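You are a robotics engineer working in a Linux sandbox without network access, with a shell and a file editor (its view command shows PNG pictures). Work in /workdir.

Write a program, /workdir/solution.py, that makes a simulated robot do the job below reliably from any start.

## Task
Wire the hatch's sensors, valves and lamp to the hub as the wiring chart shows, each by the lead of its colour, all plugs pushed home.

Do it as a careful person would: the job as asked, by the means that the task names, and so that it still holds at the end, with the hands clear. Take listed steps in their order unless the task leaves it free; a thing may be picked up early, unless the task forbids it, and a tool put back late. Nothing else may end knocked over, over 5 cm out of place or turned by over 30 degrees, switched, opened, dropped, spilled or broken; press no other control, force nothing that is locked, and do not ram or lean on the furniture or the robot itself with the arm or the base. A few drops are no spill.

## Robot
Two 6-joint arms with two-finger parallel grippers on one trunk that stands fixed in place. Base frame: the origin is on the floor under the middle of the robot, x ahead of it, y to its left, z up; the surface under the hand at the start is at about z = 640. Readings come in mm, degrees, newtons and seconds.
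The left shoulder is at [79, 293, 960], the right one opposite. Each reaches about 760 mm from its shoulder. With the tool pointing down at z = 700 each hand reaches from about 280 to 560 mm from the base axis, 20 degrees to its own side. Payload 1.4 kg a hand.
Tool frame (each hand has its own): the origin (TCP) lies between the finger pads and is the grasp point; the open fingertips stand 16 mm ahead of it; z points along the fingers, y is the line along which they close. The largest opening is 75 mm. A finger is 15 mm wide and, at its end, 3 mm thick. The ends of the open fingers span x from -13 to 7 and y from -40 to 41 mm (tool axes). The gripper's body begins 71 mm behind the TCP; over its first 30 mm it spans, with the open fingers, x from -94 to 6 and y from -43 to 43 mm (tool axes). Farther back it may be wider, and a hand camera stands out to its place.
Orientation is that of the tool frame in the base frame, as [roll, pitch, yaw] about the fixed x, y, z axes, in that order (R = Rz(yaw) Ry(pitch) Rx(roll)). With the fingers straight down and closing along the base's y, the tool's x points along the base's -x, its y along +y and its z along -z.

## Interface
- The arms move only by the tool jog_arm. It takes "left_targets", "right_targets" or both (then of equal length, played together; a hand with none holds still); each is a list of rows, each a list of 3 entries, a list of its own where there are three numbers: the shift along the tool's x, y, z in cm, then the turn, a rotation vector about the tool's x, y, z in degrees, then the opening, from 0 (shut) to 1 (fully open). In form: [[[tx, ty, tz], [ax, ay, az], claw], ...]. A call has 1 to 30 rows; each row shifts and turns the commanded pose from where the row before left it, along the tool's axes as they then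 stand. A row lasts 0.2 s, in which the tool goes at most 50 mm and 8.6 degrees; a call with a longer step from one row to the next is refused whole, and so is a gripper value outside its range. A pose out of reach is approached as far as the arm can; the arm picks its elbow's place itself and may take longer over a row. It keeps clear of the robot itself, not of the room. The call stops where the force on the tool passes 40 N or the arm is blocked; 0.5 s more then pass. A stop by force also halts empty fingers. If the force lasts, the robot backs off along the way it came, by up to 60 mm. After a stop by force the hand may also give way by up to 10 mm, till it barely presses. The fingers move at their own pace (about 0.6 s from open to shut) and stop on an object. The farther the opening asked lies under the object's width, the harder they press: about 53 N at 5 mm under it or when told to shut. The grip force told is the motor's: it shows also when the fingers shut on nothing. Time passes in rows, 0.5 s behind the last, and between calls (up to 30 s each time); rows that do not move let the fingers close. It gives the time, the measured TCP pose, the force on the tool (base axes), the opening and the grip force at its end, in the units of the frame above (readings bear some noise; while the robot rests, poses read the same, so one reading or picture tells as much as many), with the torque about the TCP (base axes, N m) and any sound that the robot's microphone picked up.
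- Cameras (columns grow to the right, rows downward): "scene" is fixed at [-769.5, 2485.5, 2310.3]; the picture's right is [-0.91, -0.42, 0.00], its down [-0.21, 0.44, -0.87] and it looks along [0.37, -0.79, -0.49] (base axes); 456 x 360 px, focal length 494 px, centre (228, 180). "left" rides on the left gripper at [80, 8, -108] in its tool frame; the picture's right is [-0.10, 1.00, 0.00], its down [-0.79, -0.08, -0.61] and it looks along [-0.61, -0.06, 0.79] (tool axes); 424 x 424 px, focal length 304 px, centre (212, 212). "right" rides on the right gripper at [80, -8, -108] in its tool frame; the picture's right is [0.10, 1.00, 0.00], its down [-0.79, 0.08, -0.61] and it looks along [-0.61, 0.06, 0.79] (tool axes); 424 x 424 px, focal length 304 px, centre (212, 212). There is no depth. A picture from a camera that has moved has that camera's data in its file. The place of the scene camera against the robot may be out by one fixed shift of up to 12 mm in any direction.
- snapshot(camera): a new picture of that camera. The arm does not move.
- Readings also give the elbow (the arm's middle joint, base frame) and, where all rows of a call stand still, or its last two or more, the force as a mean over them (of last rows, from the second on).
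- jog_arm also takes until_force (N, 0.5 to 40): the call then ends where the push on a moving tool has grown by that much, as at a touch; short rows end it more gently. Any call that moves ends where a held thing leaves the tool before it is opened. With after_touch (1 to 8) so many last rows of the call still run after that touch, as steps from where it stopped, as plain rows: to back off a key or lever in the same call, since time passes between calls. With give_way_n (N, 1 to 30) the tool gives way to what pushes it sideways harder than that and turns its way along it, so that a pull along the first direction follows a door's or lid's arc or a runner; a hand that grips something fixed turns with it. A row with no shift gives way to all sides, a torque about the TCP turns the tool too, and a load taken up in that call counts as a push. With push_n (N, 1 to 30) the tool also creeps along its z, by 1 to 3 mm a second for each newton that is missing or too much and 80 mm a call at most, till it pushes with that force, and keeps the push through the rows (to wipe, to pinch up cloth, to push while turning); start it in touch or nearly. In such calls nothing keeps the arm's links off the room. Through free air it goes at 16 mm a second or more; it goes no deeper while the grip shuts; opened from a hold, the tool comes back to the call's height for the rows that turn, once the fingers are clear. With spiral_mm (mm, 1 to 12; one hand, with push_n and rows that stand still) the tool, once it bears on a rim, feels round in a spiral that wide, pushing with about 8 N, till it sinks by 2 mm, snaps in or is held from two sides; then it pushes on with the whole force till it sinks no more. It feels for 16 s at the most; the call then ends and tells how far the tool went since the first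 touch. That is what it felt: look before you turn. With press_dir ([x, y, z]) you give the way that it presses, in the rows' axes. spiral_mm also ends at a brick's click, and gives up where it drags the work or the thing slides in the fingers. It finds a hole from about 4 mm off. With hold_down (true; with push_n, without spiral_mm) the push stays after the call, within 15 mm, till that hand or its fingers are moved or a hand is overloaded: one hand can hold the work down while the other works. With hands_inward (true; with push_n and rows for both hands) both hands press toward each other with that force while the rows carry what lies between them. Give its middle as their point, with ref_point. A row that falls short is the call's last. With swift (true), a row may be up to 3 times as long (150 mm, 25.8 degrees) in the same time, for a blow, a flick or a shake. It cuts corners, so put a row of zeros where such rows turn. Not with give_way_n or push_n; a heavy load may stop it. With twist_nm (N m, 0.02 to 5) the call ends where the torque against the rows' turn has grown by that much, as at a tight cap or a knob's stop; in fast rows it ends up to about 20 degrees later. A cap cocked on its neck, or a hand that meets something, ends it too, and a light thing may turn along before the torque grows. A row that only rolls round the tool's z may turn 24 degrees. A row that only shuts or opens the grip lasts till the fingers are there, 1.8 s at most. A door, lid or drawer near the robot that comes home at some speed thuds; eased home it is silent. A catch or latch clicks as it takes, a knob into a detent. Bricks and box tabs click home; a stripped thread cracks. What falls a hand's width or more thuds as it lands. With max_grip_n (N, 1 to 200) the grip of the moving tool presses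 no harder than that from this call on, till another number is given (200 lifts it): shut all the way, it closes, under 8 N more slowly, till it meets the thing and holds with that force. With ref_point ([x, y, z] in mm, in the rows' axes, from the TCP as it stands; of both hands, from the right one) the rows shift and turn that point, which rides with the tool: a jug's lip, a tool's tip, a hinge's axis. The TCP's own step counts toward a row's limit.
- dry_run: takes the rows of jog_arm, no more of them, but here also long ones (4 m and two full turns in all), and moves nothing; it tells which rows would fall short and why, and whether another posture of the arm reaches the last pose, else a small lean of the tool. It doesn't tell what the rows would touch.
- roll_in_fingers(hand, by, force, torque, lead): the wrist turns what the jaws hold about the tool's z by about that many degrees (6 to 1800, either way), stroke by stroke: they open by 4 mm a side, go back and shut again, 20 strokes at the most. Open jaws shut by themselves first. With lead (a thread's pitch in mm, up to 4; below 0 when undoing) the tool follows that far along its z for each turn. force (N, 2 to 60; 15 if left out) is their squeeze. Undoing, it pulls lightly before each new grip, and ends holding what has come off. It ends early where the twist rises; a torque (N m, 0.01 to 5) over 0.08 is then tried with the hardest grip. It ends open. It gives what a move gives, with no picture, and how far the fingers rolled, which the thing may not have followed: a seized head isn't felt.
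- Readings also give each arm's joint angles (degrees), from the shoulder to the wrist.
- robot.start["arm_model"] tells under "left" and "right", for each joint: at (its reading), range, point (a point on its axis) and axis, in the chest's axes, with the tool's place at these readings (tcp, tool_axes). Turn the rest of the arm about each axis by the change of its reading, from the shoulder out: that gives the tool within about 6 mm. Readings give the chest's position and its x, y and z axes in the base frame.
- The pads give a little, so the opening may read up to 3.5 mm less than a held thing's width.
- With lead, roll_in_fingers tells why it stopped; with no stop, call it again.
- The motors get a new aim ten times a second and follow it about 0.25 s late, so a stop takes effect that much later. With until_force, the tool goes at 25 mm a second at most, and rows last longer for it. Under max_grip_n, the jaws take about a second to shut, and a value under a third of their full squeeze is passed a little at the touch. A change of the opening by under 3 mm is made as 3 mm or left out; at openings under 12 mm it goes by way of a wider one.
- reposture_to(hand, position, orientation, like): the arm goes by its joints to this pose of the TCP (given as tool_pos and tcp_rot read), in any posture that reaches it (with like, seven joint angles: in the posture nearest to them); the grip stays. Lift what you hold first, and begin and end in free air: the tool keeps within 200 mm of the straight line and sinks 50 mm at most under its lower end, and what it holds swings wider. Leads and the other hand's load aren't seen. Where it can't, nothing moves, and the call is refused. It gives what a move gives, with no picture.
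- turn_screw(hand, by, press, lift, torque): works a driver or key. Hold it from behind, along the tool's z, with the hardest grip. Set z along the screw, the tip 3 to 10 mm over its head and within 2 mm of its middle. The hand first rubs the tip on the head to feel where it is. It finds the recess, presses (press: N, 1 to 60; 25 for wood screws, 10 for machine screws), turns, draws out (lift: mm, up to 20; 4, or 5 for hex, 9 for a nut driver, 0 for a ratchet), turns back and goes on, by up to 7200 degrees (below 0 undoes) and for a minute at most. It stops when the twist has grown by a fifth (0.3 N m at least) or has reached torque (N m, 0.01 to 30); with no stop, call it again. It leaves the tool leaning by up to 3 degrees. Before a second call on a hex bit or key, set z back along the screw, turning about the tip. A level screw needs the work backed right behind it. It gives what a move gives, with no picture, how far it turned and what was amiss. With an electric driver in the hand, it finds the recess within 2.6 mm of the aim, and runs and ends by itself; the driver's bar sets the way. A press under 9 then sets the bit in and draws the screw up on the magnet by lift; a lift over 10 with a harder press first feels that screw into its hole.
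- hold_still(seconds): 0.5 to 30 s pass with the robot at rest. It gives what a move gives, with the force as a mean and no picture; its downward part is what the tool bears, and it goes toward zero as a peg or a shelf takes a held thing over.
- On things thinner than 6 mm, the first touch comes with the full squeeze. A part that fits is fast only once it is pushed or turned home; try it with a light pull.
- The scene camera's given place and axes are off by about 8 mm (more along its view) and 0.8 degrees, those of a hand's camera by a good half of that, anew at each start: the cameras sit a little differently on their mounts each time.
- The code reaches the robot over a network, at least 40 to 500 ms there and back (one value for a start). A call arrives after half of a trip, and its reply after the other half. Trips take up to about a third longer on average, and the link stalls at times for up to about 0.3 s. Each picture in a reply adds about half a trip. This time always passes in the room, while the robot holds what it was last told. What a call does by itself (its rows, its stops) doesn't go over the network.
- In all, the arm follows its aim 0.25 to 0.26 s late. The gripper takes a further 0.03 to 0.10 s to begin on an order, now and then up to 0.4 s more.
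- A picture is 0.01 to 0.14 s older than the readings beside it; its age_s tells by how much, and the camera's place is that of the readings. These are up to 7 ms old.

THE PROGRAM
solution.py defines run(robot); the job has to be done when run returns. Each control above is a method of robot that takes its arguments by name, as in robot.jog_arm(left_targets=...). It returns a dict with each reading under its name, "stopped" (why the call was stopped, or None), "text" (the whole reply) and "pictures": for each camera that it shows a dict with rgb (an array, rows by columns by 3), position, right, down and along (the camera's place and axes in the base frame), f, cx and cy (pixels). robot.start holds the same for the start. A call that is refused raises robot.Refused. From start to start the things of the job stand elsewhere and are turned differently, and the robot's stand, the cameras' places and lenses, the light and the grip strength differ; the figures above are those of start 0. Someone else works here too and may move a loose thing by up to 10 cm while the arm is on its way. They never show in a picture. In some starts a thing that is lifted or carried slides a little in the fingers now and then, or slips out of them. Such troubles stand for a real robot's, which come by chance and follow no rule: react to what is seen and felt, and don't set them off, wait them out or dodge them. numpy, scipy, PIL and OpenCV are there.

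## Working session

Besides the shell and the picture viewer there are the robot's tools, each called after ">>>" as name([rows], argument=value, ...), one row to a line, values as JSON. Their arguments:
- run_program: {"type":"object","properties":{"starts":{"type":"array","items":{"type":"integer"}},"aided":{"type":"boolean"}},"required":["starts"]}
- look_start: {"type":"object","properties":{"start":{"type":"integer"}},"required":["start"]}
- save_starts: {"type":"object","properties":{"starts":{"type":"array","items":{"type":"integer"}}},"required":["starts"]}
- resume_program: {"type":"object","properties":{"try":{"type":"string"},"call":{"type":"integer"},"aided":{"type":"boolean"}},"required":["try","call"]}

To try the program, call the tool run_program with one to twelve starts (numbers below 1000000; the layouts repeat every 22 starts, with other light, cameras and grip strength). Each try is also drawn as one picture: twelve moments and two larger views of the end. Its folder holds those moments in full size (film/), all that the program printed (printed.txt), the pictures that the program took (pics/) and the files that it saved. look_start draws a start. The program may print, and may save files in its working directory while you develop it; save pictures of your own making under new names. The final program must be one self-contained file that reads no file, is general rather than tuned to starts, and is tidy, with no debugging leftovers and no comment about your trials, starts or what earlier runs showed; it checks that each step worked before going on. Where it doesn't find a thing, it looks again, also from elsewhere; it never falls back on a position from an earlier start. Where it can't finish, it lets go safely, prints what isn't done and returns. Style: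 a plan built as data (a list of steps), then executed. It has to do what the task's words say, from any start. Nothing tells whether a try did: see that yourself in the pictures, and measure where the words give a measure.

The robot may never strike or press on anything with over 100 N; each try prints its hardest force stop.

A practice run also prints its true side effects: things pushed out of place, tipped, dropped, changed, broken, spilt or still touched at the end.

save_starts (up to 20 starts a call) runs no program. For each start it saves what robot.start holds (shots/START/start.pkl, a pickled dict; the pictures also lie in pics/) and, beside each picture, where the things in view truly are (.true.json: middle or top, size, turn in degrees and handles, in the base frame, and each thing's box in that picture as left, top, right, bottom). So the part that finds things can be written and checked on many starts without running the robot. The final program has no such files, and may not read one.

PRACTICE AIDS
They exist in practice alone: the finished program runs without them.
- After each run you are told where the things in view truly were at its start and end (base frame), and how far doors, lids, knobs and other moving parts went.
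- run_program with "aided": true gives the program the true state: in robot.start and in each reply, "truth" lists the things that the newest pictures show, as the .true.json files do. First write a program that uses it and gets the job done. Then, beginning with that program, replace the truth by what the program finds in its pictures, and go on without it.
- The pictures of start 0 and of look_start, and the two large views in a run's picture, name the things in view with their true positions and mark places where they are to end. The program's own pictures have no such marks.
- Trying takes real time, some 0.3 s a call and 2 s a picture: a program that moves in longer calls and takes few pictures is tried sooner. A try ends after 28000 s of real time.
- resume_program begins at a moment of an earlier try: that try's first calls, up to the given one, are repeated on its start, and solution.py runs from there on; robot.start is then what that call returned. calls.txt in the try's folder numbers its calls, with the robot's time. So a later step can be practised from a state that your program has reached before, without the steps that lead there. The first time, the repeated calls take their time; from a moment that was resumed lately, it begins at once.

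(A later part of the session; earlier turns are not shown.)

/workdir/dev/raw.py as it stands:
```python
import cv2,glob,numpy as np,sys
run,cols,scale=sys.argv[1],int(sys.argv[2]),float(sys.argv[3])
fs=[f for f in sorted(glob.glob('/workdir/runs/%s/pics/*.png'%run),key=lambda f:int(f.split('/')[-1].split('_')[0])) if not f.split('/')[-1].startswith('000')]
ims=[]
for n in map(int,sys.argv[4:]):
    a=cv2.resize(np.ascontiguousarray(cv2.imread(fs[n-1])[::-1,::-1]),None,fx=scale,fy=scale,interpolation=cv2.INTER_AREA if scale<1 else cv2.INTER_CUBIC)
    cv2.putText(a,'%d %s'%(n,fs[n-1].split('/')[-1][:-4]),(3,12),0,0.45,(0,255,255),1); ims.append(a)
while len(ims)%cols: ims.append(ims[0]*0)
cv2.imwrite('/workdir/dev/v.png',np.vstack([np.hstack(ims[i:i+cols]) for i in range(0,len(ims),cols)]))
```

>>> run_program(starts=[829519,118370,701525,379402,55299,2852,212095,957852,847787,680214,540229,462703])

```text
start 829519: the program ran to its end; ended at 647 s after 409 calls; force stops 0; side effects: none; picture: runs/024_start829519/film.png
truly, at the start (base frame, mm): yellow lead middle [399.0, 81.0, 650.0]; yellow plug middle [383.0, 327.0, 654.0], turned -176.0 degrees; yellow plug middle [414.0, -166.0, 654.0], turned -174.0 degrees; green lead middle [287.0, 144.0, 650.0]; green plug middle [302.0, -103.0, 654.0], turned -175.0 degrees; orange lead middle [471.0, 85.0, 650.0]; orange plug middle [455.0, 331.0, 654.0], turned -176.0 degrees; orange plug middle [486.0, -161.0, 654.0], turned -174.0 degrees; blue lead middle [359.0, 148.0, 650.0]; blue plug middle [343.0, 394.0, 654.0], turned -173.0 degrees; blue plug middle [374.0, -98.0, 654.0], turned -174.0 degrees; purple lead middle [431.0, 153.0, 650.0]; purple plug middle [415.0, 399.0,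 654.0], turned -176.0 degrees; purple plug middle [446.0, -94.0, 654.0], turned -174.0 degrees; red lead middle [327.0, 76.0, 650.0]; red plug middle [311.0, 322.0, 654.0], turned 3.0 degrees
truly, at the end (base frame, mm): yellow lead middle [406.0, 258.0, 661.0]; yellow plug middle [520.0, 174.0, 682.0], turned -86.0 degrees; green lead middle [397.0, 219.0, 665.0]; green plug middle [524.0, 106.0, 681.0], turned -91.0 degrees; orange lead middle [392.0, 218.0, 663.0]; orange plug middle [518.0, 208.0, 682.0], turned -87.0 degrees; blue lead middle [402.0, -6.0, 661.0]; blue plug middle [528.0, 38.0, 682.0], turned -85.0 degrees; blue plug middle [533.0, -32.0, 681.0], turned -115.0 degrees; purple lead middle [416.0, 38.0, 660.0]; purple plug middle [522.0, 140.0, 682.0], turned -85.0 degrees; purple plug middle [537.0, -96.0, 681.0], turned 148.0 degrees; red lead middle [414.0, -54.0, 664.0]; red plug middle [526.0, 72.0, 682.0], turned -86.0 degrees; red plug middle [541.0, -161.0, 682.0], turned -88.0 degrees; hatch wiring plate middle [434.0, 118.0, 686.0], turned -86.0 degrees
All leads are plugged in as the chart shows.

start 118370: the program ran to its end; ended at 694 s after 414 calls; force stops 0; side effects: none; picture: runs/024_start118370/film.png
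truly, at the start (base frame, mm): yellow lead middle [411.0, -54.0, 650.0]; yellow plug middle [407.0, 193.0, 654.0], turned -179.0 degrees; yellow plug middle [413.0, -301.0, 654.0], turned -176.0 degrees; green lead middle [302.0, 14.0, 650.0]; green plug middle [304.0, -232.0, 654.0], turned -178.0 degrees; orange lead middle [483.0, -53.0, 650.0]; orange plug middle [479.0, 194.0, 654.0], turned -179.0 degrees; orange plug middle [485.0, -300.0, 654.0], turned -176.0 degrees; blue lead middle [374.0, 15.0, 650.0]; blue plug middle [370.0, 262.0, 654.0], turned -175.0 degrees; blue plug middle [376.0, -231.0, 654.0], turned -177.0 degrees; purple lead middle [446.0, 17.0, 650.0]; purple plug middle [442.0, 263.0, 654.0], turned -179.0 degrees; purple plug middle [448.0, -230.0, 654.0], turned -176.0 degrees; red lead middle [339.0, -55.0, 650.0]; red plug middle [334.0, 192.0, 654.0], turned 0.0 degrees
truly, at the end (base frame, mm): yellow lead middle [426.0, 123.0, 661.0]; yellow plug middle [536.0, 33.0, 682.0], turned -88.0 degrees; green lead middle [415.0, 84.0, 665.0]; green plug middle [533.0, 202.0, 682.0], turned -84.0 degrees; green plug middle [537.0, -35.0, 682.0], turned -89.0 degrees; orange lead middle [415.0, 70.0, 663.0]; orange plug middle [534.0, 138.0, 682.0], turned -12.0 degrees; orange plug middle [535.0, 67.0, 682.0], turned -91.0 degrees; blue lead middle [409.0, -144.0, 663.0]; blue plug middle [538.0, -102.0, 682.0], turned -88.0 degrees; blue plug middle [539.0, -173.0, 682.0], turned -101.0 degrees; purple lead middle [425.0, -97.0, 660.0]; purple plug middle [536.0, 0.0, 682.0], turned -88.0 degrees; purple plug middle [540.0, -237.0, 682.0], turned -104.0 degrees; red lead middle [420.0, -187.0, 662.0]; red plug middle [537.0,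 -68.0, 682.0], turned 88.0 degrees
All leads are plugged in as the chart shows.

start 701525: the program ran to its end; ended at 752 s after 513 calls; force stops 0; side effects: none; picture: runs/024_start701525/film.png
truly, at the start (base frame, mm): yellow lead middle [412.0, -1.0, 650.0]; yellow plug middle [413.0, 246.0, 654.0], turned 180.0 degrees; yellow plug middle [409.0, -247.0, 654.0], turned -178.0 degrees; green lead middle [304.0, 70.0, 650.0]; green plug middle [306.0, 317.0, 654.0], turned -180.0 degrees; green plug middle [301.0, -176.0, 654.0], turned -179.0 degrees; orange lead middle [484.0, -1.0, 650.0]; orange plug middle [485.0, 245.0, 654.0], turned 180.0 degrees; orange plug middle [481.0, -248.0, 654.0], turned -178.0 degrees; blue lead middle [376.0, 70.0, 650.0]; blue plug middle [378.0, 316.0, 654.0], turned -177.0 degrees; blue plug middle [373.0, -177.0, 654.0], turned -178.0 degrees; purple lead middle [448.0, 69.0, 650.0]; purple plug middle [450.0, 316.0, 654.0], turned 180.0 degrees; purple plug middle [445.0, -178.0, 654.0], turned -178.0 degrees; red lead middle [340.0, 0.0, 650.0]
truly, at the end (base frame, mm): yellow lead middle [433.0, 173.0, 661.0]; yellow plug middle [539.0, 84.0, 682.0], turned -89.0 degrees; green lead middle [420.0, 137.0, 664.0]; green plug middle [538.0, 16.0, 681.0], turned -94.0 degrees; orange lead middle [440.0, 89.0, 668.0]; orange plug middle [540.0, 188.0, 682.0], turned -57.0 degrees; orange plug middle [539.0, 118.0, 682.0], turned -90.0 degrees; blue lead middle [408.0, -85.0, 663.0]; blue plug middle [537.0, -52.0, 682.0], turned 90.0 degrees; blue plug middle [537.0, -122.0, 682.0], turned 91.0 degrees; purple lead middle [423.0, -50.0, 660.0]; purple plug middle [538.0, 50.0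, 682.0], turned -88.0 degrees; purple plug middle [536.0, -187.0, 682.0], turned -99.0 degrees; red lead middle [427.0, -110.0, 663.0]; red plug middle [538.0, -18.0, 682.0], turned -91.0 degrees; red plug middle [536.0, -252.0, 682.0], turned -92.0 degrees
All leads are plugged in as the chart shows.

start 379402: the program ran to its end; ended at 610 s after 400 calls; force stops 0; side effects: none; picture: runs/024_start379402/film.png
truly, at the start (base frame, mm): yellow lead middle [416.0, -139.0, 650.0]; yellow plug middle [418.0, 107.0, 654.0], turned 180.0 degrees; yellow plug middle [413.0, -386.0, 654.0], turned -178.0 degrees; green lead middle [309.0, -68.0, 650.0]; green plug middle [311.0, 178.0, 654.0], turned -180.0 degrees; green plug middle [305.0, -315.0, 654.0], turned -179.0 degrees; orange lead middle [488.0, -140.0, 650.0]; orange plug middle [490.0, 107.0, 654.0], turned 180.0 degrees; orange plug middle [485.0, -387.0, 654.0], turned -178.0 degrees; blue lead middle [381.0, -69.0, 650.0]; blue plug middle [383.0, 178.0, 654.0], turned -177.0 degrees; blue plug middle [377.0, -316.0, 654.0], turned -178.0 degrees; purple lead middle [453.0, -70.0, 650.0]; purple plug middle [455.0, 177.0, 654.0], turned 180.0 degrees; purple plug middle [449.0, -317.0, 654.0], turned -178.0 degrees; red lead middle [344.0, -139.0, 650.0]
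truly, at the end (base frame, mm): yellow lead middle [434.0, 40.0, 661.0]; yellow plug middle [546.0, 179.0, 681.0], turned 86.0 degrees; yellow plug middle [543.0, -55.0, 682.0], turned 90.0 degrees; green lead middle [423.0, -4.0, 665.0]; green plug middle [545.0, 114.0, 681.0], turned -86.0 degrees; green plug middle [542.0, -123.0, 682.0], turned -94.0 degrees; orange lead middle [420.0, -4.0, 662.0]; orange plug middle [544.0, 49.0, 682.0], turned -82.0 degrees; orange plug middle [543.0, -21.0, 682.0], turned -92.0 degrees; blue lead middle [417.0, -211.0, 662.0]; blue plug middle [542.0, -191.0, 682.0], turned 89.0 degrees; blue plug middle [541.0, -261.0, 682.0], turned 92.0 degrees; purple lead middle [430.0, -181.0, 661.0]; purple plug middle [543.0, -89.0, 682.0], turned -89.0 degrees; red lead middle [422.0, -273.0, 663.0]; red plug middle [542.0, -157.0, 682.0], turned 88.0 degrees
All leads are plugged in as the chart shows.

start 55299: the program ran to its end; ended at 647 s after 468 calls; force stops 0; side effects: none; picture: runs/024_start55299/film.png
truly, at the start (base frame, mm): yellow lead middle [319.0, -14.0, 650.0]; yellow plug middle [325.0, 233.0, 654.0], turned 179.0 degrees; yellow plug middle [312.0, -261.0, 654.0], turned -179.0 degrees; green lead middle [213.0, 59.0, 650.0]; green plug middle [219.0, 305.0, 654.0], turned 179.0 degrees; orange lead middle [391.0, -16.0, 650.0]; orange plug middle [397.0, 231.0, 654.0], turned 179.0 degrees; orange plug middle [384.0, -263.0, 654.0], turned -179.0 degrees; blue lead middle [285.0, 57.0, 650.0]; blue plug middle [291.0, 304.0, 654.0], turned -178.0 degrees; blue plug middle [278.0, -190.0, 654.0], turned -179.0 degrees; purple lead middle [357.0, 55.0, 650.0]; purple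 plug middle [363.0, 302.0, 654.0], turned 179.0 degrees; purple plug middle [350.0, -192.0, 654.0], turned -179.0 degrees; red lead middle [247.0, -12.0, 650.0]; red plug middle [253.0, 234.0, 654.0], turned -2.0 degrees
truly, at the end (base frame, mm): yellow lead middle [341.0, 162.0, 661.0]; yellow plug middle [448.0, 68.0, 682.0], turned -90.0 degrees; green lead middle [330.0, 124.0, 666.0]; green plug middle [452.0, 237.0, 682.0], turned 80.0 degrees; green plug middle [446.0, 0.0, 682.0], turned -86.0 degrees; orange lead middle [327.0, 114.0, 663.0]; orange plug middle [451.0, 173.0, 682.0], turned -80.0 degrees; orange plug middle [449.0, 102.0, 682.0], turned -93.0 degrees; blue lead middle [315.0, -104.0, 663.0]; blue plug middle [444.0, -67.0, 682.0], turned -89.0 degrees; blue plug middle [442.0, -138.0, 682.0], turned 114.0 degrees; purple lead middle [332.0, -57.0, 661.0]; purple plug middle [447.0, 35.0, 682.0], turned -90.0 degrees; purple plug middle [441.0, -202.0, 682.0], turned -95.0 degrees; red lead middle [323.0, -148.0, 662.0]; red plug middle [445.0, -33.0, 682.0], turned 88.0 degrees
All leads are plugged in as the chart shows.

start 2852: the program ran to its end; ended at 611 s after 415 calls; force stops 0; side effects: none; picture: runs/024_start2852/film.png
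truly, at the start (base frame, mm): yellow lead middle [332.0, -173.0, 650.0]; yellow plug middle [350.0, 73.0, 654.0], turned 176.0 degrees; yellow plug middle [313.0, -419.0, 654.0], turned 178.0 degrees; green lead middle [229.0, -95.0, 650.0]; green plug middle [247.0, 151.0, 654.0], turned 177.0 degrees; orange lead middle [403.0, -178.0, 650.0]; orange plug middle [421.0, 68.0, 654.0], turned 176.0 degrees; orange plug middle [384.0, -424.0, 654.0], turned 178.0 degrees; blue lead middle [301.0, -100.0, 650.0]; blue plug middle [319.0, 146.0, 654.0], turned 179.0 degrees; blue plug middle [282.0, -346.0, 654.0], turned 178.0 degrees; purple lead middle [373.0, -106.0, 650.0]; purple plug middle [391.0, 140.0, 654.0], turned 176.0 degrees; purple plug middle [354.0, -352.0, 654.0], turned 178.0 degrees; red lead middle [260.0, -167.0, 650.0]; red plug middle [278.0, 79.0, 654.0], turned -5.0 degrees
truly, at the end (base frame, mm): yellow lead middle [361.0, 6.0, 661.0]; yellow plug middle [482.0, 137.0, 682.0], turned 85.0 degrees; yellow plug middle [464.0, -97.0, 682.0], turned 87.0 degrees; green lead middle [349.0, -34.0, 665.0]; green plug middle [477.0, 72.0, 682.0], turned 46.0 degrees; green plug middle [459.0, -164.0, 682.0], turned -96.0 degrees; orange lead middle [347.0, -48.0, 663.0]; orange plug middle [472.0, 7.0, 682.0], turned -76.0 degrees; orange plug middle [466.0, -63.0, 682.0], turned -95.0 degrees; blue lead middle [322.0, -263.0, 663.0]; blue plug middle [454.0, -232.0, 682.0], turned -92.0 degrees; blue plug middle [449.0, -302.0, 682.0], turned 92.0 degrees; purple lead middle [344.0, -215.0, 660.0]; purple plug middle [461.0, -130.0, 682.0], turned -93.0 degrees; purple plug middle [444.0, -367.0, 682.0], turned -117.0 degrees; red lead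 middle [328.0, -306.0, 662.0]
All leads are plugged in as the chart shows.

start 212095: the program ran to its end; ended at 673 s after 424 calls; force stops 0; side effects: none; picture: runs/024_start212095/film.png
truly, at the start (base frame, mm): yellow lead middle [362.0, -146.0, 650.0]; yellow plug middle [362.0, 101.0, 654.0], turned -180.0 degrees; yellow plug middle [362.0, -393.0, 654.0], turned -177.0 degrees; green lead middle [254.0, -76.0, 650.0]; orange lead middle [434.0, -146.0, 650.0]; orange plug middle [434.0, 101.0, 654.0], turned -180.0 degrees; orange plug middle [434.0, -393.0, 654.0], turned -177.0 degrees; blue lead middle [327.0, -76.0, 650.0]; blue plug middle [326.0, 171.0, 654.0], turned -176.0 degrees; blue plug middle [326.0, -323.0, 654.0], turned -178.0 degrees; purple lead middle [398.0, -76.0, 650.0]; purple plug middle [398.0, 171.0, 654.0], turned -180.0 degrees; purple plug middle [398.0, -323.0, 654.0], turned -177.0 degrees; red lead middle [290.0, -146.0, 650.0]; red plug middle [290.0, 101.0, 654.0], turned 0.0 degrees; hatch wiring plate middle [399.0, -111.0, 686.0], turned -90.0 degrees
truly, at the end (base frame, mm): yellow lead middle [378.0, 34.0, 661.0]; yellow plug middle [489.0, 174.0, 682.0], turned 79.0 degrees; yellow plug middle [489.0, -60.0, 682.0], turned -89.0 degrees; green lead middle [369.0, -6.0, 665.0]; green plug middle [489.0, 109.0, 682.0], turned -34.0 degrees; green plug middle [489.0, -128.0, 681.0], turned -95.0 degrees; orange lead middle [368.0, -19.0, 663.0]; orange plug middle [489.0, 44.0, 682.0], turned -30.0 degrees; orange plug middle [489.0, -26.0, 682.0], turned -91.0 degrees; blue lead middle [360.0, -235.0, 663.0]; blue plug middle [489.0, -196.0, 682.0], turned -90.0 degrees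; blue plug middle [489.0, -266.0, 682.0], turned -102.0 degrees; purple lead middle [378.0, -187.0, 660.0]; purple plug middle [489.0, -94.0, 682.0], turned -89.0 degrees; red lead middle [369.0, -278.0, 661.0]; red plug middle [489.0, -162.0, 682.0], turned 88.0 degrees
All leads are plugged in as the chart shows.

start 957852: the program ran to its end; ended at 690 s after 440 calls; force stops 0; side effects: none; picture: runs/024_start957852/film.png
truly, at the start (base frame, mm): yellow lead middle [330.0, -94.0, 650.0]; yellow plug middle [347.0, 152.0, 654.0], turned 176.0 degrees; green lead middle [227.0, -17.0, 650.0]; green plug middle [245.0, 229.0, 654.0], turned 177.0 degrees; orange lead middle [402.0, -100.0, 650.0]; orange plug middle [419.0, 146.0, 654.0], turned 176.0 degrees; orange plug middle [383.0, -346.0, 654.0], turned 179.0 degrees; blue lead middle [299.0, -22.0, 650.0]; blue plug middle [316.0, 224.0, 654.0], turned 180.0 degrees; purple lead middle [371.0, -27.0, 650.0]; purple plug middle [388.0, 219.0, 654.0], turned 176.0 degrees; purple plug middle [353.0, -273.0, 654.0], turned 179.0 degrees; red lead middle [258.0, -89.0, 650.0]; red plug middle [275.0, 157.0, 654.0], turned -5.0 degrees; hatch wiring plate middle [369.0, -62.0, 686.0], turned -94.0 degrees
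truly, at the end (base frame, mm): yellow lead middle [359.0, 82.0, 661.0]; yellow plug middle [479.0, 215.0, 682.0], turned 77.0 degrees; yellow plug middle [462.0, -18.0, 682.0], turned -93.0 degrees; green lead middle [346.0, 43.0, 665.0]; green plug middle [474.0, 151.0, 681.0], turned -89.0 degrees; green plug middle [457.0, -86.0, 682.0], turned -98.0 degrees; orange lead middle [345.0, 31.0, 663.0]; orange plug middle [470.0, 86.0, 682.0], turned 31.0 degrees; orange plug middle [465.0, 16.0, 682.0], turned -95.0 degrees; blue lead middle [321.0, -184.0, 663.0]; blue plug middle [452.0, -153.0, 682.0], turned -94.0 degrees; blue plug middle [447.0, -224.0, 682.0], turned -101.0 degrees; purple lead middle [342.0, -137.0, 660.0]; purple plug middle [443.0, -288.0, 682.0], turned -103.0 degrees; red lead middle [328.0, -227.0, 662.0]; red plug middle [455.0, -119.0, 682.0], turned 84.0 degrees
All leads are plugged in as the chart shows.

start 847787: the program ran to its end; ended at 679 s after 481 calls; force stops 0; side effects: none; picture: runs/024_start847787/film.png
truly, at the start (base frame, mm): yellow lead middle [313.0, 51.0, 650.0]; yellow plug middle [315.0, 298.0, 654.0], turned 180.0 degrees; yellow plug middle [309.0, -195.0, 654.0], turned -178.0 degrees; green lead middle [205.0, 123.0, 650.0]; orange lead middle [385.0, 50.0, 650.0]; orange plug middle [387.0, 297.0, 654.0], turned 180.0 degrees; orange plug middle [381.0, -196.0, 654.0], turned -178.0 degrees; blue lead middle [278.0, 122.0, 650.0]; blue plug middle [280.0, 368.0, 654.0], turned -177.0 degrees; blue plug middle [274.0, -125.0, 654.0], turned -179.0 degrees; purple lead middle [349.0, 121.0, 650.0]; purple plug middle [352.0, 367.0, 654.0], turned 180.0 degrees;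 purple plug middle [346.0, -126.0, 654.0], turned -178.0 degrees; red lead middle [241.0, 52.0, 650.0]; red plug middle [237.0, -195.0, 654.0], turned 180.0 degrees; hatch wiring plate middle [349.0, 86.0, 686.0], turned -91.0 degrees
truly, at the end (base frame, mm): yellow lead middle [332.0, 229.0, 661.0]; yellow plug middle [440.0, 135.0, 682.0], turned -90.0 degrees; green lead middle [321.0, 186.0, 664.0]; green plug middle [439.0, 67.0, 683.0], turned -86.0 degrees; orange lead middle [313.0, 185.0, 666.0]; orange plug middle [440.0, 169.0, 682.0], turned -92.0 degrees; blue lead middle [309.0, -40.0, 664.0]; blue plug middle [438.0, 0.0, 682.0], turned 87.0 degrees; blue plug middle [437.0, -71.0, 682.0], turned 91.0 degrees; purple lead middle [326.0, 7.0, 660.0]; purple plug middle [439.0, 102.0, 682.0], turned -90.0 degrees; purple plug middle [436.0, -135.0, 682.0], turned -135.0 degrees; red lead middle [318.0, -82.0, 661.0]; red plug middle [439.0, 34.0, 682.0], turned -90.0 degrees; red plug middle [435.0, -200.0, 681.0], turned 93.0 degrees; hatch wiring plate middle [350.0, 86.0, 686.0], turned -91.0 degrees
All leads are plugged in as the chart shows.

start 680214: the program ran to its end; ended at 801 s after 408 calls; force stops 0; side effects: none; picture: runs/024_start680214/film.png
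truly, at the start (base frame, mm): yellow lead middle [422.0, -66.0, 650.0]; yellow plug middle [414.0, 181.0, 654.0], turned -178.0 degrees; yellow plug middle [430.0, -312.0, 654.0], turned -175.0 degrees; green lead middle [312.0, 1.0, 650.0]; green plug middle [303.0, 247.0, 654.0], turned -177.0 degrees; green plug middle [320.0, -246.0, 654.0], turned -177.0 degrees; orange lead middle [494.0, -63.0, 650.0]; orange plug middle [486.0, 183.0, 654.0], turned -178.0 degrees; orange plug middle [502.0, -310.0, 654.0], turned -175.0 degrees; blue lead middle [384.0, 3.0, 650.0]; blue plug middle [375.0, 250.0, 654.0], turned -174.0 degrees; blue plug middle [392.0, -244.0, 654.0], turned -176.0 degrees; purple lead middle [456.0, 6.0, 650.0]; purple plug middle [447.0, 252.0, 654.0], turned -178.0 degrees; purple plug middle [464.0, -241.0, 654.0], turned -175.0 degrees; red lead middle [351.0, -68.0, 650.0]
truly, at the end (base frame, mm): yellow lead middle [434.0, 112.0, 661.0]; yellow plug middle [546.0, 24.0, 682.0], turned -87.0 degrees; green lead middle [424.0, 72.0, 666.0]; green plug middle [548.0, -44.0, 682.0], turned -90.0 degrees; orange lead middle [424.0, 61.0, 663.0]; orange plug middle [542.0, 128.0, 682.0], turned 68.0 degrees; orange plug middle [545.0, 58.0, 682.0], turned -90.0 degrees; blue lead middle [423.0, -157.0, 663.0]; blue plug middle [550.0, -111.0, 682.0], turned -87.0 degrees; blue plug middle [553.0, -182.0, 682.0], turned -104.0 degrees; purple lead middle [438.0, -108.0, 660.0]; purple plug middle [547.0, -9.0, 682.0], turned -87.0 degrees; red lead middle [434.0, -198.0, 662.0]; red plug middle [549.0, -77.0, 682.0], turned 91.0 degrees
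All leads are plugged in as the chart shows.

start 540229: the program ran to its end; ended at 624 s after 407 calls; force stops 0; side effects: none; picture: runs/024_start540229/film.png
truly, at the start (base frame, mm): yellow lead middle [376.0, 142.0, 650.0]; yellow plug middle [371.0, 388.0, 654.0], turned -179.0 degrees; yellow plug middle [379.0, -105.0, 654.0], turned -176.0 degrees; green lead middle [267.0, 210.0, 650.0]; green plug middle [270.0, -37.0, 654.0], turned -178.0 degrees; orange lead middle [448.0, 143.0, 650.0]; orange plug middle [443.0, 389.0, 654.0], turned -179.0 degrees; orange plug middle [451.0, -104.0, 654.0], turned -176.0 degrees; blue lead middle [339.0, 211.0, 650.0]; blue plug middle [334.0, 458.0, 654.0], turned -175.0 degrees; blue plug middle [342.0, -36.0, 654.0], turned -177.0 degrees; purple lead middle [411.0, 212.0, 650.0]; purple plug middle [406.0, 459.0, 654.0], turned -179.0 degrees; purple plug middle [414.0, -35.0, 654.0], turned -176.0 degrees; red lead middle [304.0, 140.0, 650.0]; red plug middle [299.0, 387.0, 654.0], turned 0.0 degrees
truly, at the end (base frame, mm): yellow lead middle [390.0, 320.0, 661.0]; yellow plug middle [501.0, 229.0, 682.0], turned -88.0 degrees; green lead middle [380.0, 281.0, 665.0]; green plug middle [502.0, 161.0, 682.0], turned -90.0 degrees; orange lead middle [380.0, 267.0, 664.0]; orange plug middle [500.0, 263.0, 682.0], turned -90.0 degrees; blue lead middle [375.0, 50.0, 661.0]; blue plug middle [503.0, 94.0, 682.0], turned -90.0 degrees; blue plug middle [504.0, 23.0, 682.0], turned -98.0 degrees; purple lead middle [391.0, 100.0, 660.0]; purple plug middle [501.0, 196.0, 682.0], turned -88.0 degrees; purple plug middle [505.0, -41.0, 682.0], turned -108.0 degrees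; red lead middle [385.0, 7.0, 664.0]; red plug middle [502.0, 127.0, 682.0], turned 89.0 degrees; red plug middle [506.0, -106.0, 682.0], turned 93.0 degrees; hatch wiring plate middle [412.0, 177.0, 686.0], turned -89.0 degrees
All leads are plugged in as the chart shows.

start 462703: the program ran to its end; ended at 775 s after 503 calls; force stops 0; side effects: none; picture: runs/024_start462703/film.png
truly, at the start (base frame, mm): yellow lead middle [332.0, 56.0, 650.0]; yellow plug middle [332.0, 302.0, 654.0], turned -179.0 degrees; yellow plug middle [332.0, -191.0, 654.0], turned -177.0 degrees; green lead middle [224.0, 125.0, 650.0]; green plug middle [224.0, -122.0, 654.0], turned -179.0 degrees; orange lead middle [404.0, 56.0, 650.0]; orange plug middle [404.0, 302.0, 654.0], turned -179.0 degrees; orange plug middle [404.0, -191.0, 654.0], turned -177.0 degrees; blue lead middle [296.0, 125.0, 650.0]; blue plug middle [296.0, -121.0, 654.0], turned -178.0 degrees; purple lead middle [368.0, 126.0, 650.0]; purple plug middle [368.0, 372.0, 654.0], turned -179.0 degrees; purple plug middle [368.0, -121.0, 654.0], turned -177.0 degrees; red lead middle [260.0, 55.0, 650.0]; red plug middle [260.0, -191.0, 654.0], turned -180.0 degrees; hatch wiring plate middle [369.0, 90.0, 686.0], turned -90.0 degrees
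truly, at the end (base frame, mm): yellow lead middle [350.0, 232.0, 661.0]; yellow plug middle [459.0, 141.0, 682.0], turned -89.0 degrees; green lead middle [339.0, 194.0, 665.0]; green plug middle [459.0, 74.0, 682.0], turned -89.0 degrees; orange lead middle [338.0, 177.0, 663.0]; orange plug middle [459.0, 175.0, 682.0], turned -92.0 degrees; blue lead middle [333.0, -30.0, 662.0]; blue plug middle [459.0, 6.0, 682.0], turned 90.0 degrees; blue plug middle [459.0, -65.0, 682.0], turned 92.0 degrees; purple lead middle [346.0, 12.0, 660.0]; purple plug middle [459.0, 108.0, 682.0], turned -89.0 degrees; purple plug middle [459.0, -129.0, 682.0], turned -115.0 degrees; red lead middle [340.0, -78.0, 664.0]; red plug middle [459.0, 40.0, 682.0], turned 91.0 degrees; red plug middle [459.0, -194.0, 682.0], turned 91.0 degrees; hatch wiring plate middle [369.0, 90.0, 686.0], turned -90.0 degrees
All leads are plugged in as the chart shows.
```

```bash
cd /workdir && python3 - <<'E'
import cv2,glob,numpy as np
runs=sorted(glob.glob('/workdir/runs/024*'))
for k in range(0,len(runs),6):
    rows=[]
    for r in runs[k:k+6]:
        fs=[f for f in sorted(glob.glob(r+'/pics/*.png'),key=lambda f:int(f.split('/')[-1].split('_')[0]))][-4:]
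        ims=[np.ascontiguousarray(cv2.imread(f)[::-1,::-1][175:345]) for f in fs]
        row=np.hstack(ims); cv2.putText(row,r.split('_')[-1],(3,14),0,0.5,(0,255,255),1); rows.append(row)
    cv2.imwrite('/workdir/dev/fin%d.png'%(k//6),np.vstack(rows))
for r in sorted(glob.glob('/workdir/runs/02[24]*')):
    s=''.join(l.split()[3][0] for l in open(r+'/calls.txt'))
    import re
    # one letter per regular pick-and-insert
    t=re.sub(r'dj+s(js){2,3}jj{2,3}sjsjsjjsj{4,8}s','|OK|',s)
    t=re.sub(r'dj+s(js){2,3}jjjjs','|aside|',t)
    t=re.sub(r'dj+s(js){2,3}j{5,6}s','|relay|',t)
    t=re.sub(r'j?dj+s','.',t)
    print(r.split('_')[-1],t.count('OK'),t[t.index('|'):].replace('||',' ').replace('|',' '))
E
```

```text
start165432 12  OK . OK OK ...j OK j OK .. aside OK OK . OK OK ..j aside OK OK ... OK ....j
start228359 11  OK . OK OK .. OK .jsjsjjjsjsjsjjsjjjj...j OK OK . OK j OK ..j aside OK j OK ...j OK ....j
start361269 12  OK ..... relay j OK . OK .. aside OK OK ...j OK . OK . OK j OK ..j aside OK j OK . OK jsjsjjsjjjjjs....j
start370481 11  OK . OK OK ....jsjsjjjsjsjsjjsjsjsjjsjjjjjsj OK ..j OK j OK .j OK OK ..j aside OK j OK . OK ....j
start44005 11  OK . OK OK .. OK . OK .. OK OK . OK OK .. aside aside aside OK OK ..jsjsjjjsjsjsjjsjjjj.....j
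start519114 11  OK . OK OK ...j OK j OK .. OK OK . OK OK ..j aside OK .jsjsjjjsjsjsjjsjjjjj..... OK ....j
start673536 13  OK .....js... relay . OK j OK .. aside OK . OK OK ..j OK OK . OK j OK ..j aside OK j OK . OK ....j
start766396 12  OK . OK OK ...j OK j OK ..j aside OK j OK . OK OK ..j aside OK jsjsjjsjjjjjs OK ... OK jsjsjjsjjjjjs....j
start76976 12  OK . OK OK .. OK OK ..j OK j OK . OK OK jsjsjjsjjjjjs..j aside OK j OK ..... relay j OK ....j
start900284 12  OK . OK OK .. OK OK ..j OK j OK . OK OK jsjsjjsjjjjjs..j aside OK j OK . OK ....j
start937890 12  OK . OK OK .. OK OK ..j OK j OK .j OK jsjsjjsjjjjsjsjsjjsjjjjjs OK ..j aside OK j OK . OK ....j
start942285 12  OK . OK OK .. OK OK .. OK OK . OK OK .. aside OK OK . OK .....j
start118370 10  OK jsjsjjsjjjjjs. OK OK .. OK OK ..j OK j OK ...j OK OK ..j aside .jsjsjjjsjsjsjjsjjjj.j OK ..jsjsjjjsjsjsjjsjsjsjjsjjjjjs....j
start212095 12  OK jsjsjjsjjjjjs. OK OK ...j OK j OK .. OK OK . OK OK jsjsjjsjjjjsjsjsjjsjjjjjs..j aside OK OK . OK ....j
start2852 12  OK . OK OK ...j OK j OK .. OK OK . OK OK ..j aside OK OK ... OK jsjsjjsjjjjjs....j
start379402 12  OK . OK OK .... OK j OK .. OK OK . OK OK ..j aside OK j OK . OK ....j
start462703 12  OK . OK .jsjsjjjsjsjsjjsjsjsjjsjjjjjs.. OK OK ...j OK OK . OK j OK jsjsjjsjjjjsjsjsjjsjjjjsjsjsjjsjj. OK ..j aside aside aside OK j OK ... relay j OK ....j
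start540229 11  OK . OK OK .. OK OK ...j OK OK ..jsjsjjjsjsjsjjsjsjsjjsjjjjjsj OK .. aside OK OK . OK ....j
start55299 12  OK . OK OK ... OK OK ..j OK jsjsjjsjjjjjs OK . OK j OK jsjsjjsjjjjjs..j aside aside aside OK j OK ..... relay j OK ....j
start680214 12  OK . OK OK ... OK OK ..j OK j OK ...j OK OK ..j aside OK j OK .j OK ....j
start701525 12  OK ..... relay j aside OK . OK .. aside aside aside OK OK ...j OK j OK jdd.dd relay j aside OK OK ..j aside aside OK j OK . OK ....j
start829519 11  OK .j OK j OK .. OK OK ..j OK OK ..jsjsjjjsjsjsjjsjsjsjjsjjjjjjsj OK .. aside OK OK . OK ....j
start847787 12  OK . OK OK .. OK jsjsjjsjjjjjs OK ...j OK OK . OK j OK jsjsjjsjjjjs..j aside aside aside OK .. relay OK ..... relay j OK ....j
start957852 12  OK . OK OK ...j OK jsjsjjsjjjjjsj OK ..j OK j OK . OK jsjsjjsjjjjjs OK ..j aside OK j OK ..... relay j OK ....j
```

View /workdir/dev/fin0.png

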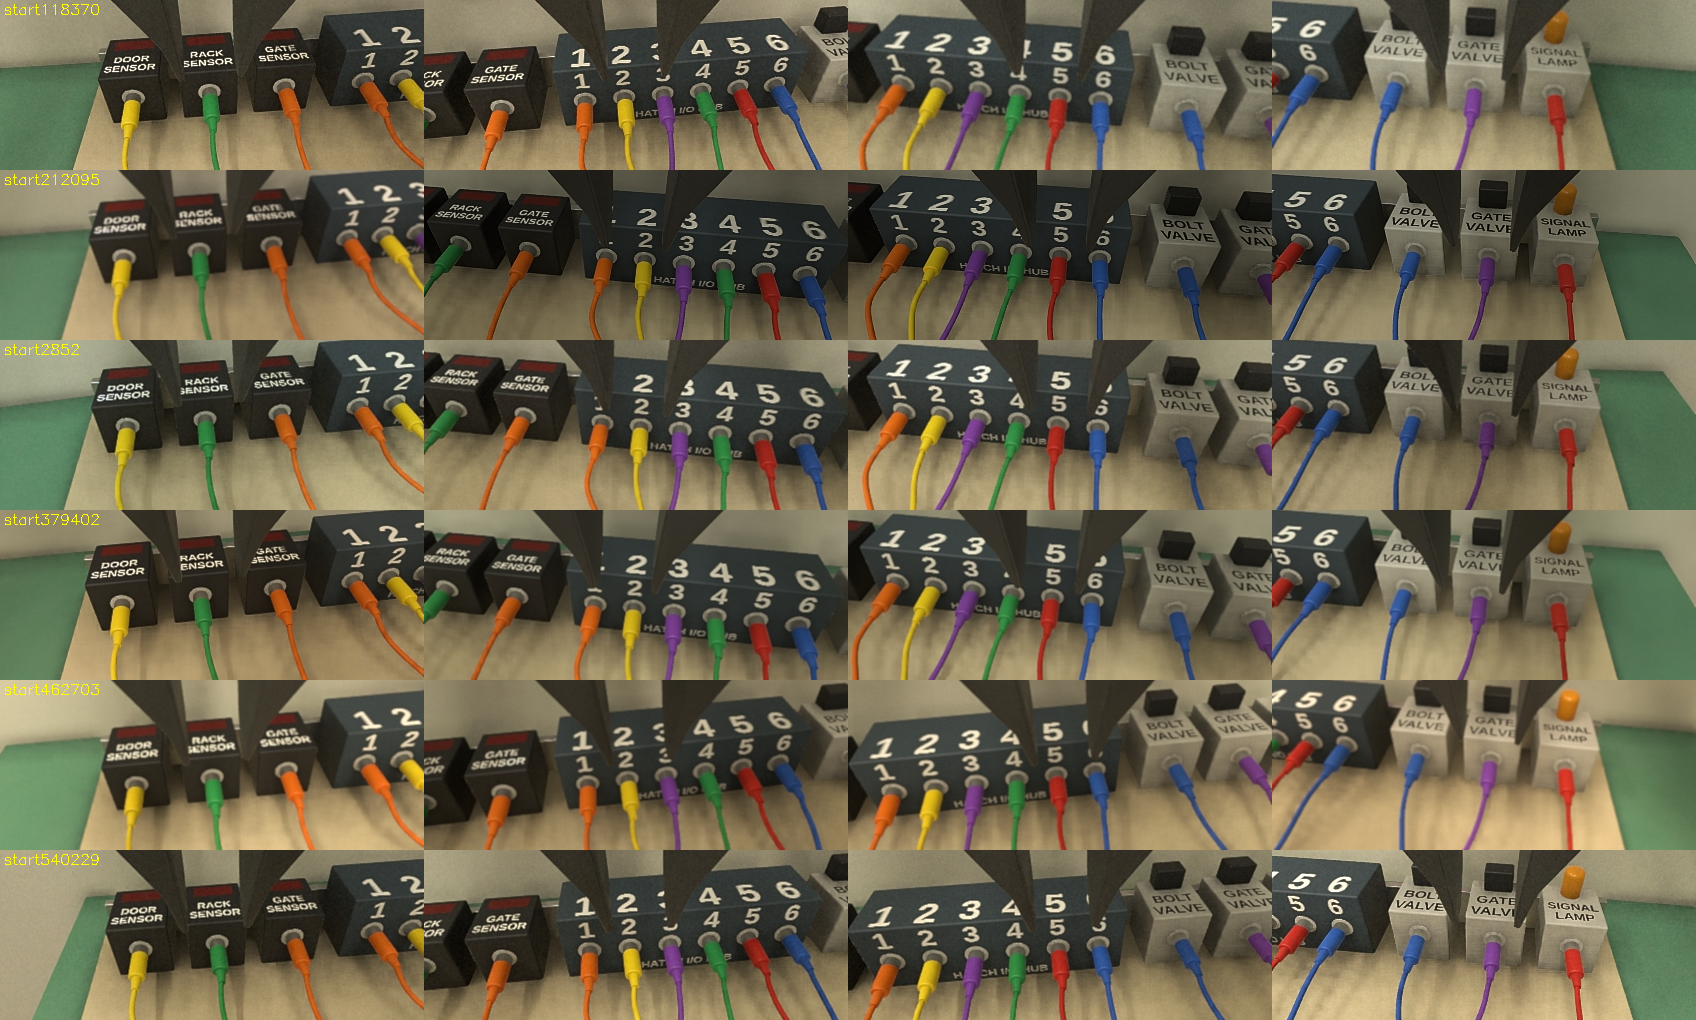

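View /workdir/dev/fin1.png

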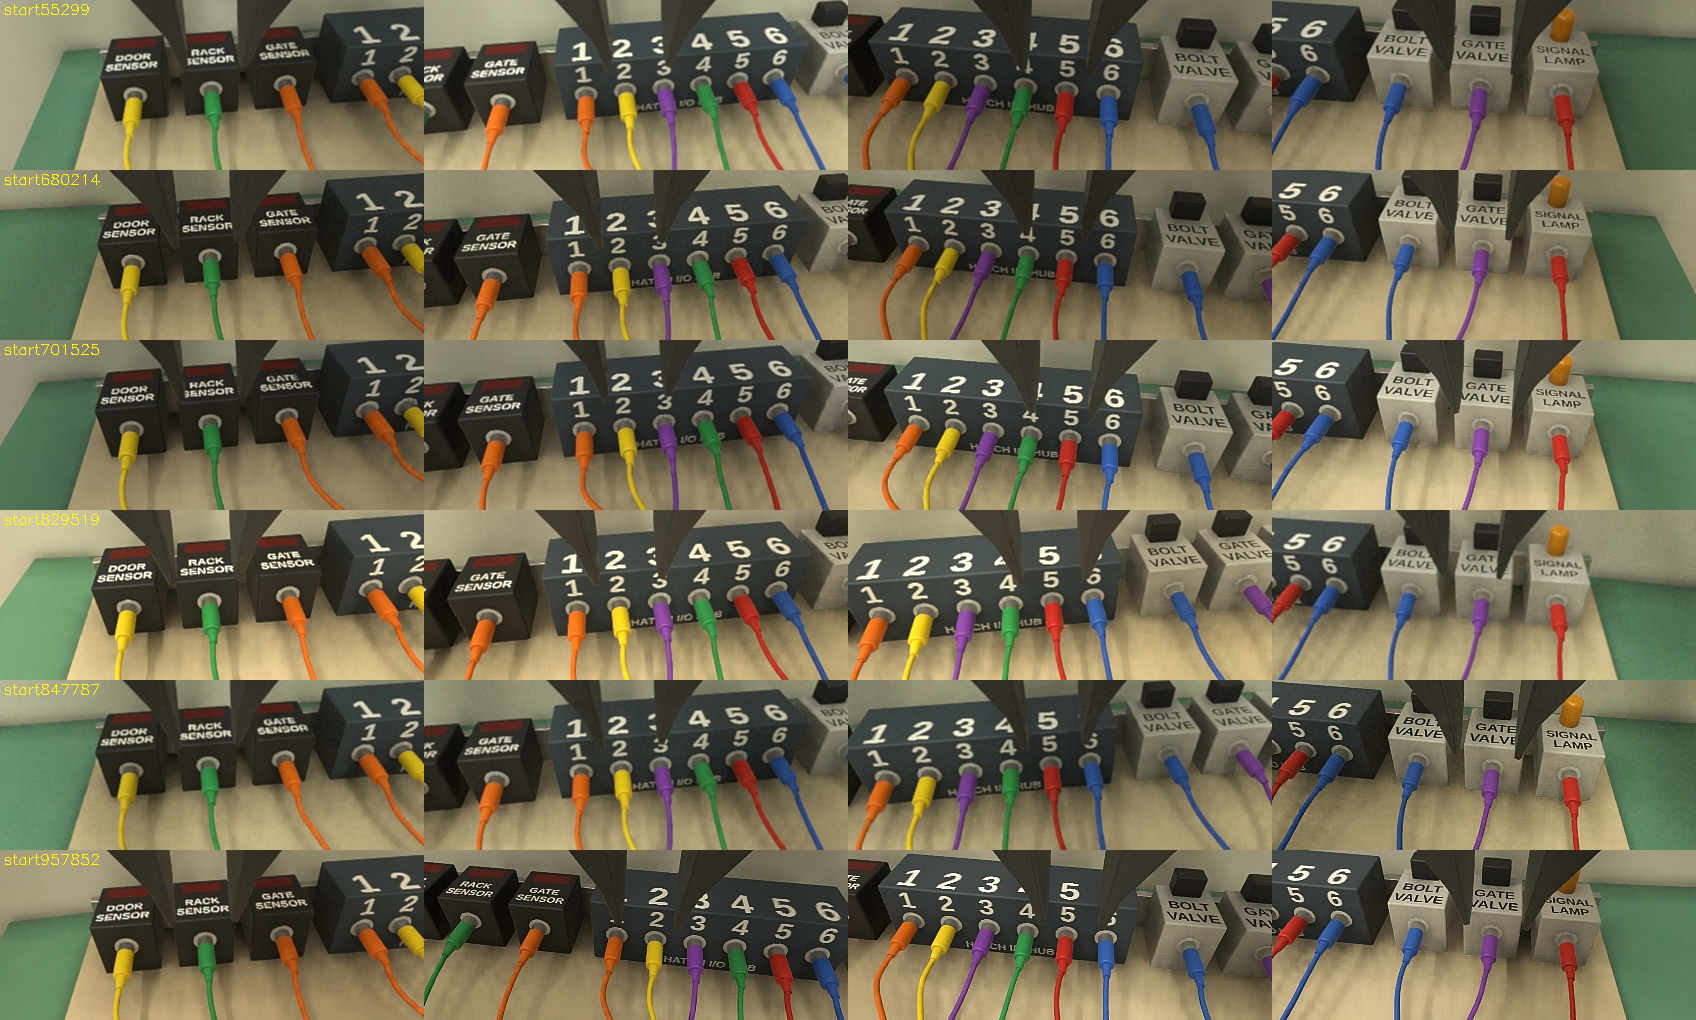

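```bash
cd /workdir && python3 - <<'E'
import re,subprocess
r='022_start673536'
s=''.join(l.split()[3][0] for l in open('runs/'+r+'/calls.txt'))
ends=[s[:m.end()].count('s') for m in re.finditer(r'dj+s(js){2,3}jj{2,3}sjsjsjjsj{4,8}s',s)]
print(ends)
subprocess.run(['python3','dev/raw.py',r,'5','0.75']+[str(e) for e in ends])
r='024_start462703'
s=''.join(l.split()[3][0] for l in open('runs/'+r+'/calls.txt'))
print([(s[:m.start()].count('s'),s[:m.end()].count('s')) for m in re.finditer(r'dj+s(js){2,3}jj{2,3}sjsjsjjsj{4,8}s',s)])
E
```

```text
[23, 45, 53, 67, 76, 84, 94, 102, 111, 119, 134, 142, 151]
[(15, 23), (24, 32), (45, 53), (53, 61), (64, 72), (72, 80), (81, 89), (89, 97), (109, 117), (131, 139), (139, 147), (154, 162)]
```

View /workdir/dev/v.png

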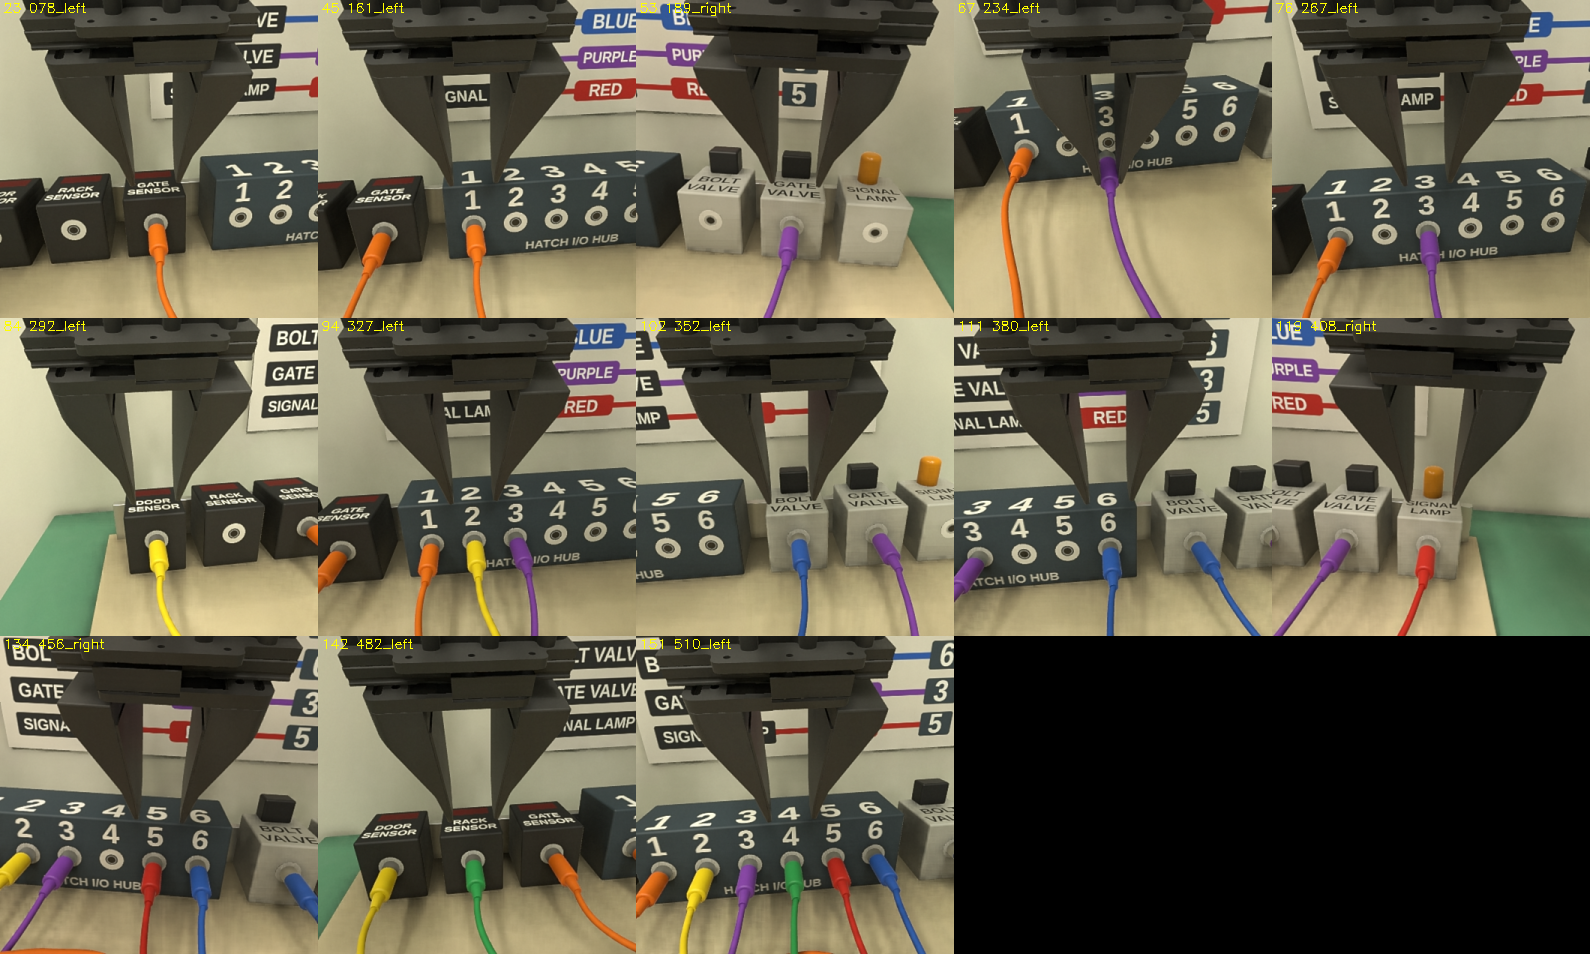

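```bash
cd /workdir && python3 dev/raw.py 024_start462703 5 0.75 97 102 106 107 108 && cp dev/v.png dev/v1.png && python3 dev/raw.py 022_start673536 5 0.75 65 66 67 68 69 && cp dev/v.png dev/v2.png && python3 - <<'E'
import re,subprocess,cv2,numpy as np
r='022_start519114'
s=''.join(l.split()[3][0] for l in open('runs/'+r+'/calls.txt'))
sp=[(s[:m.start()].count('s'),s[:m.end()].count('s')) for m in re.finditer(r'dj+s(js){2,3}jj{2,3}sjsjsjjsj{4,8}s',s)]
print(sp)
b=sp[-1][0]
subprocess.run(['python3','dev/raw.py',r,'5','0.75']+[str(e) for e in range(b-4,b+1)])
cv2.imwrite('dev/v.png',np.vstack([cv2.imread('dev/'+f) for f in ('v1.png','v2.png','v.png')]))
E
cmp solution.py runs/024_start462703/solution.py && echo final-in-place
```

```text
[(14, 22), (23, 31), (31, 39), (42, 51), (51, 59), (61, 69), (69, 78), (79, 87), (87, 95), (101, 109), (121, 129)]
final-in-place
```

View /workdir/dev/v.png

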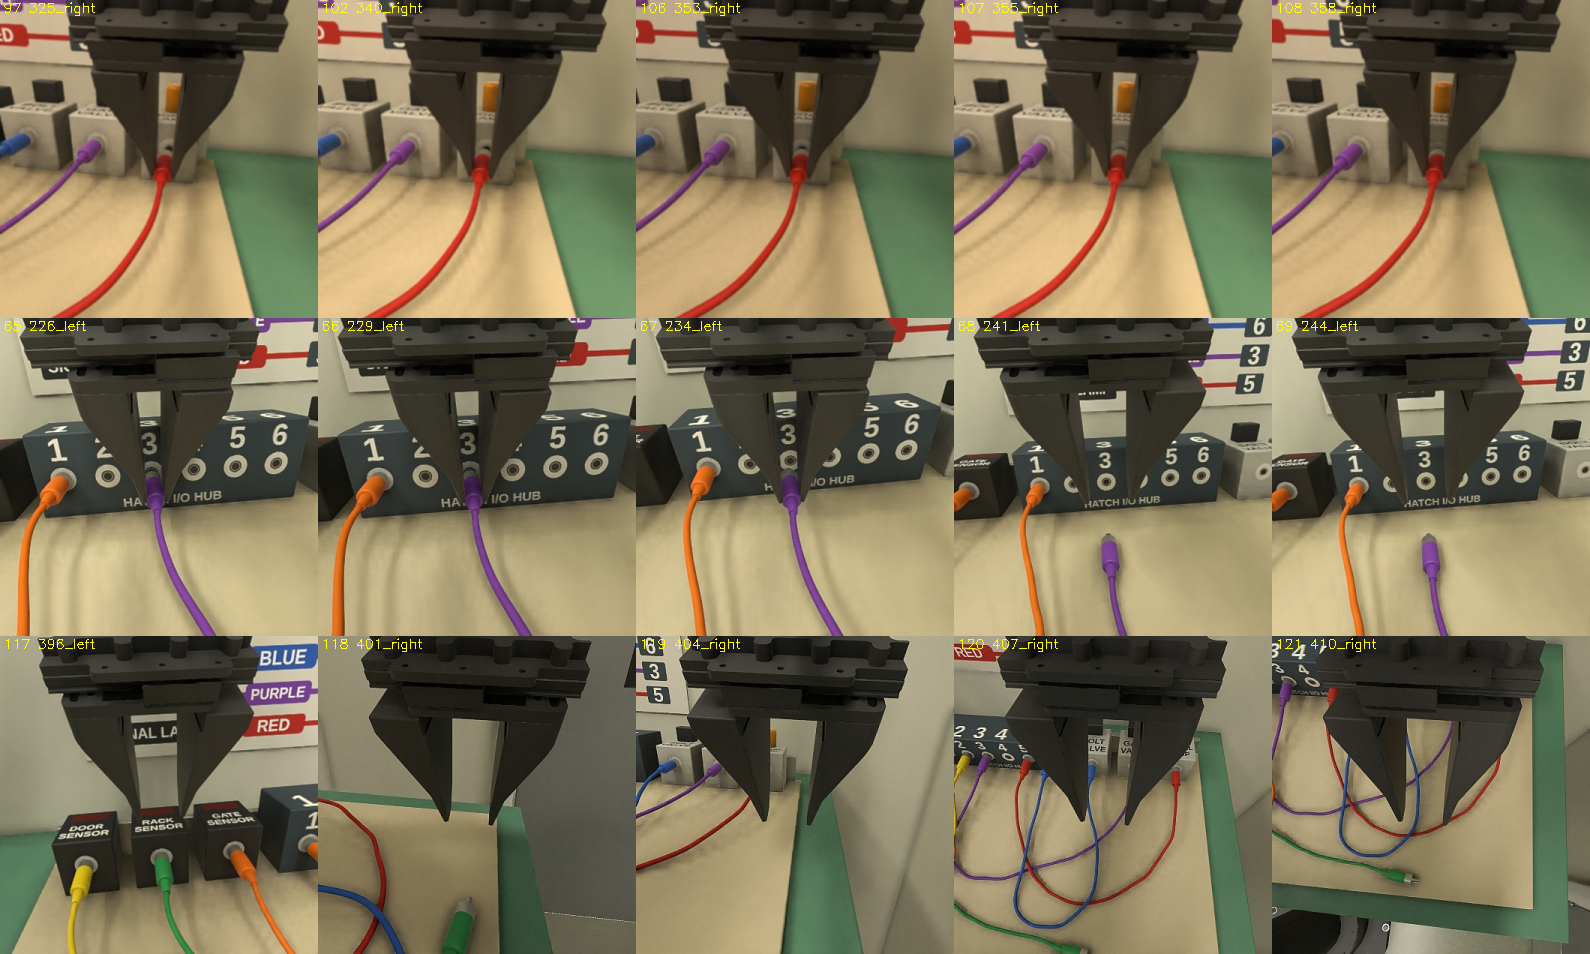

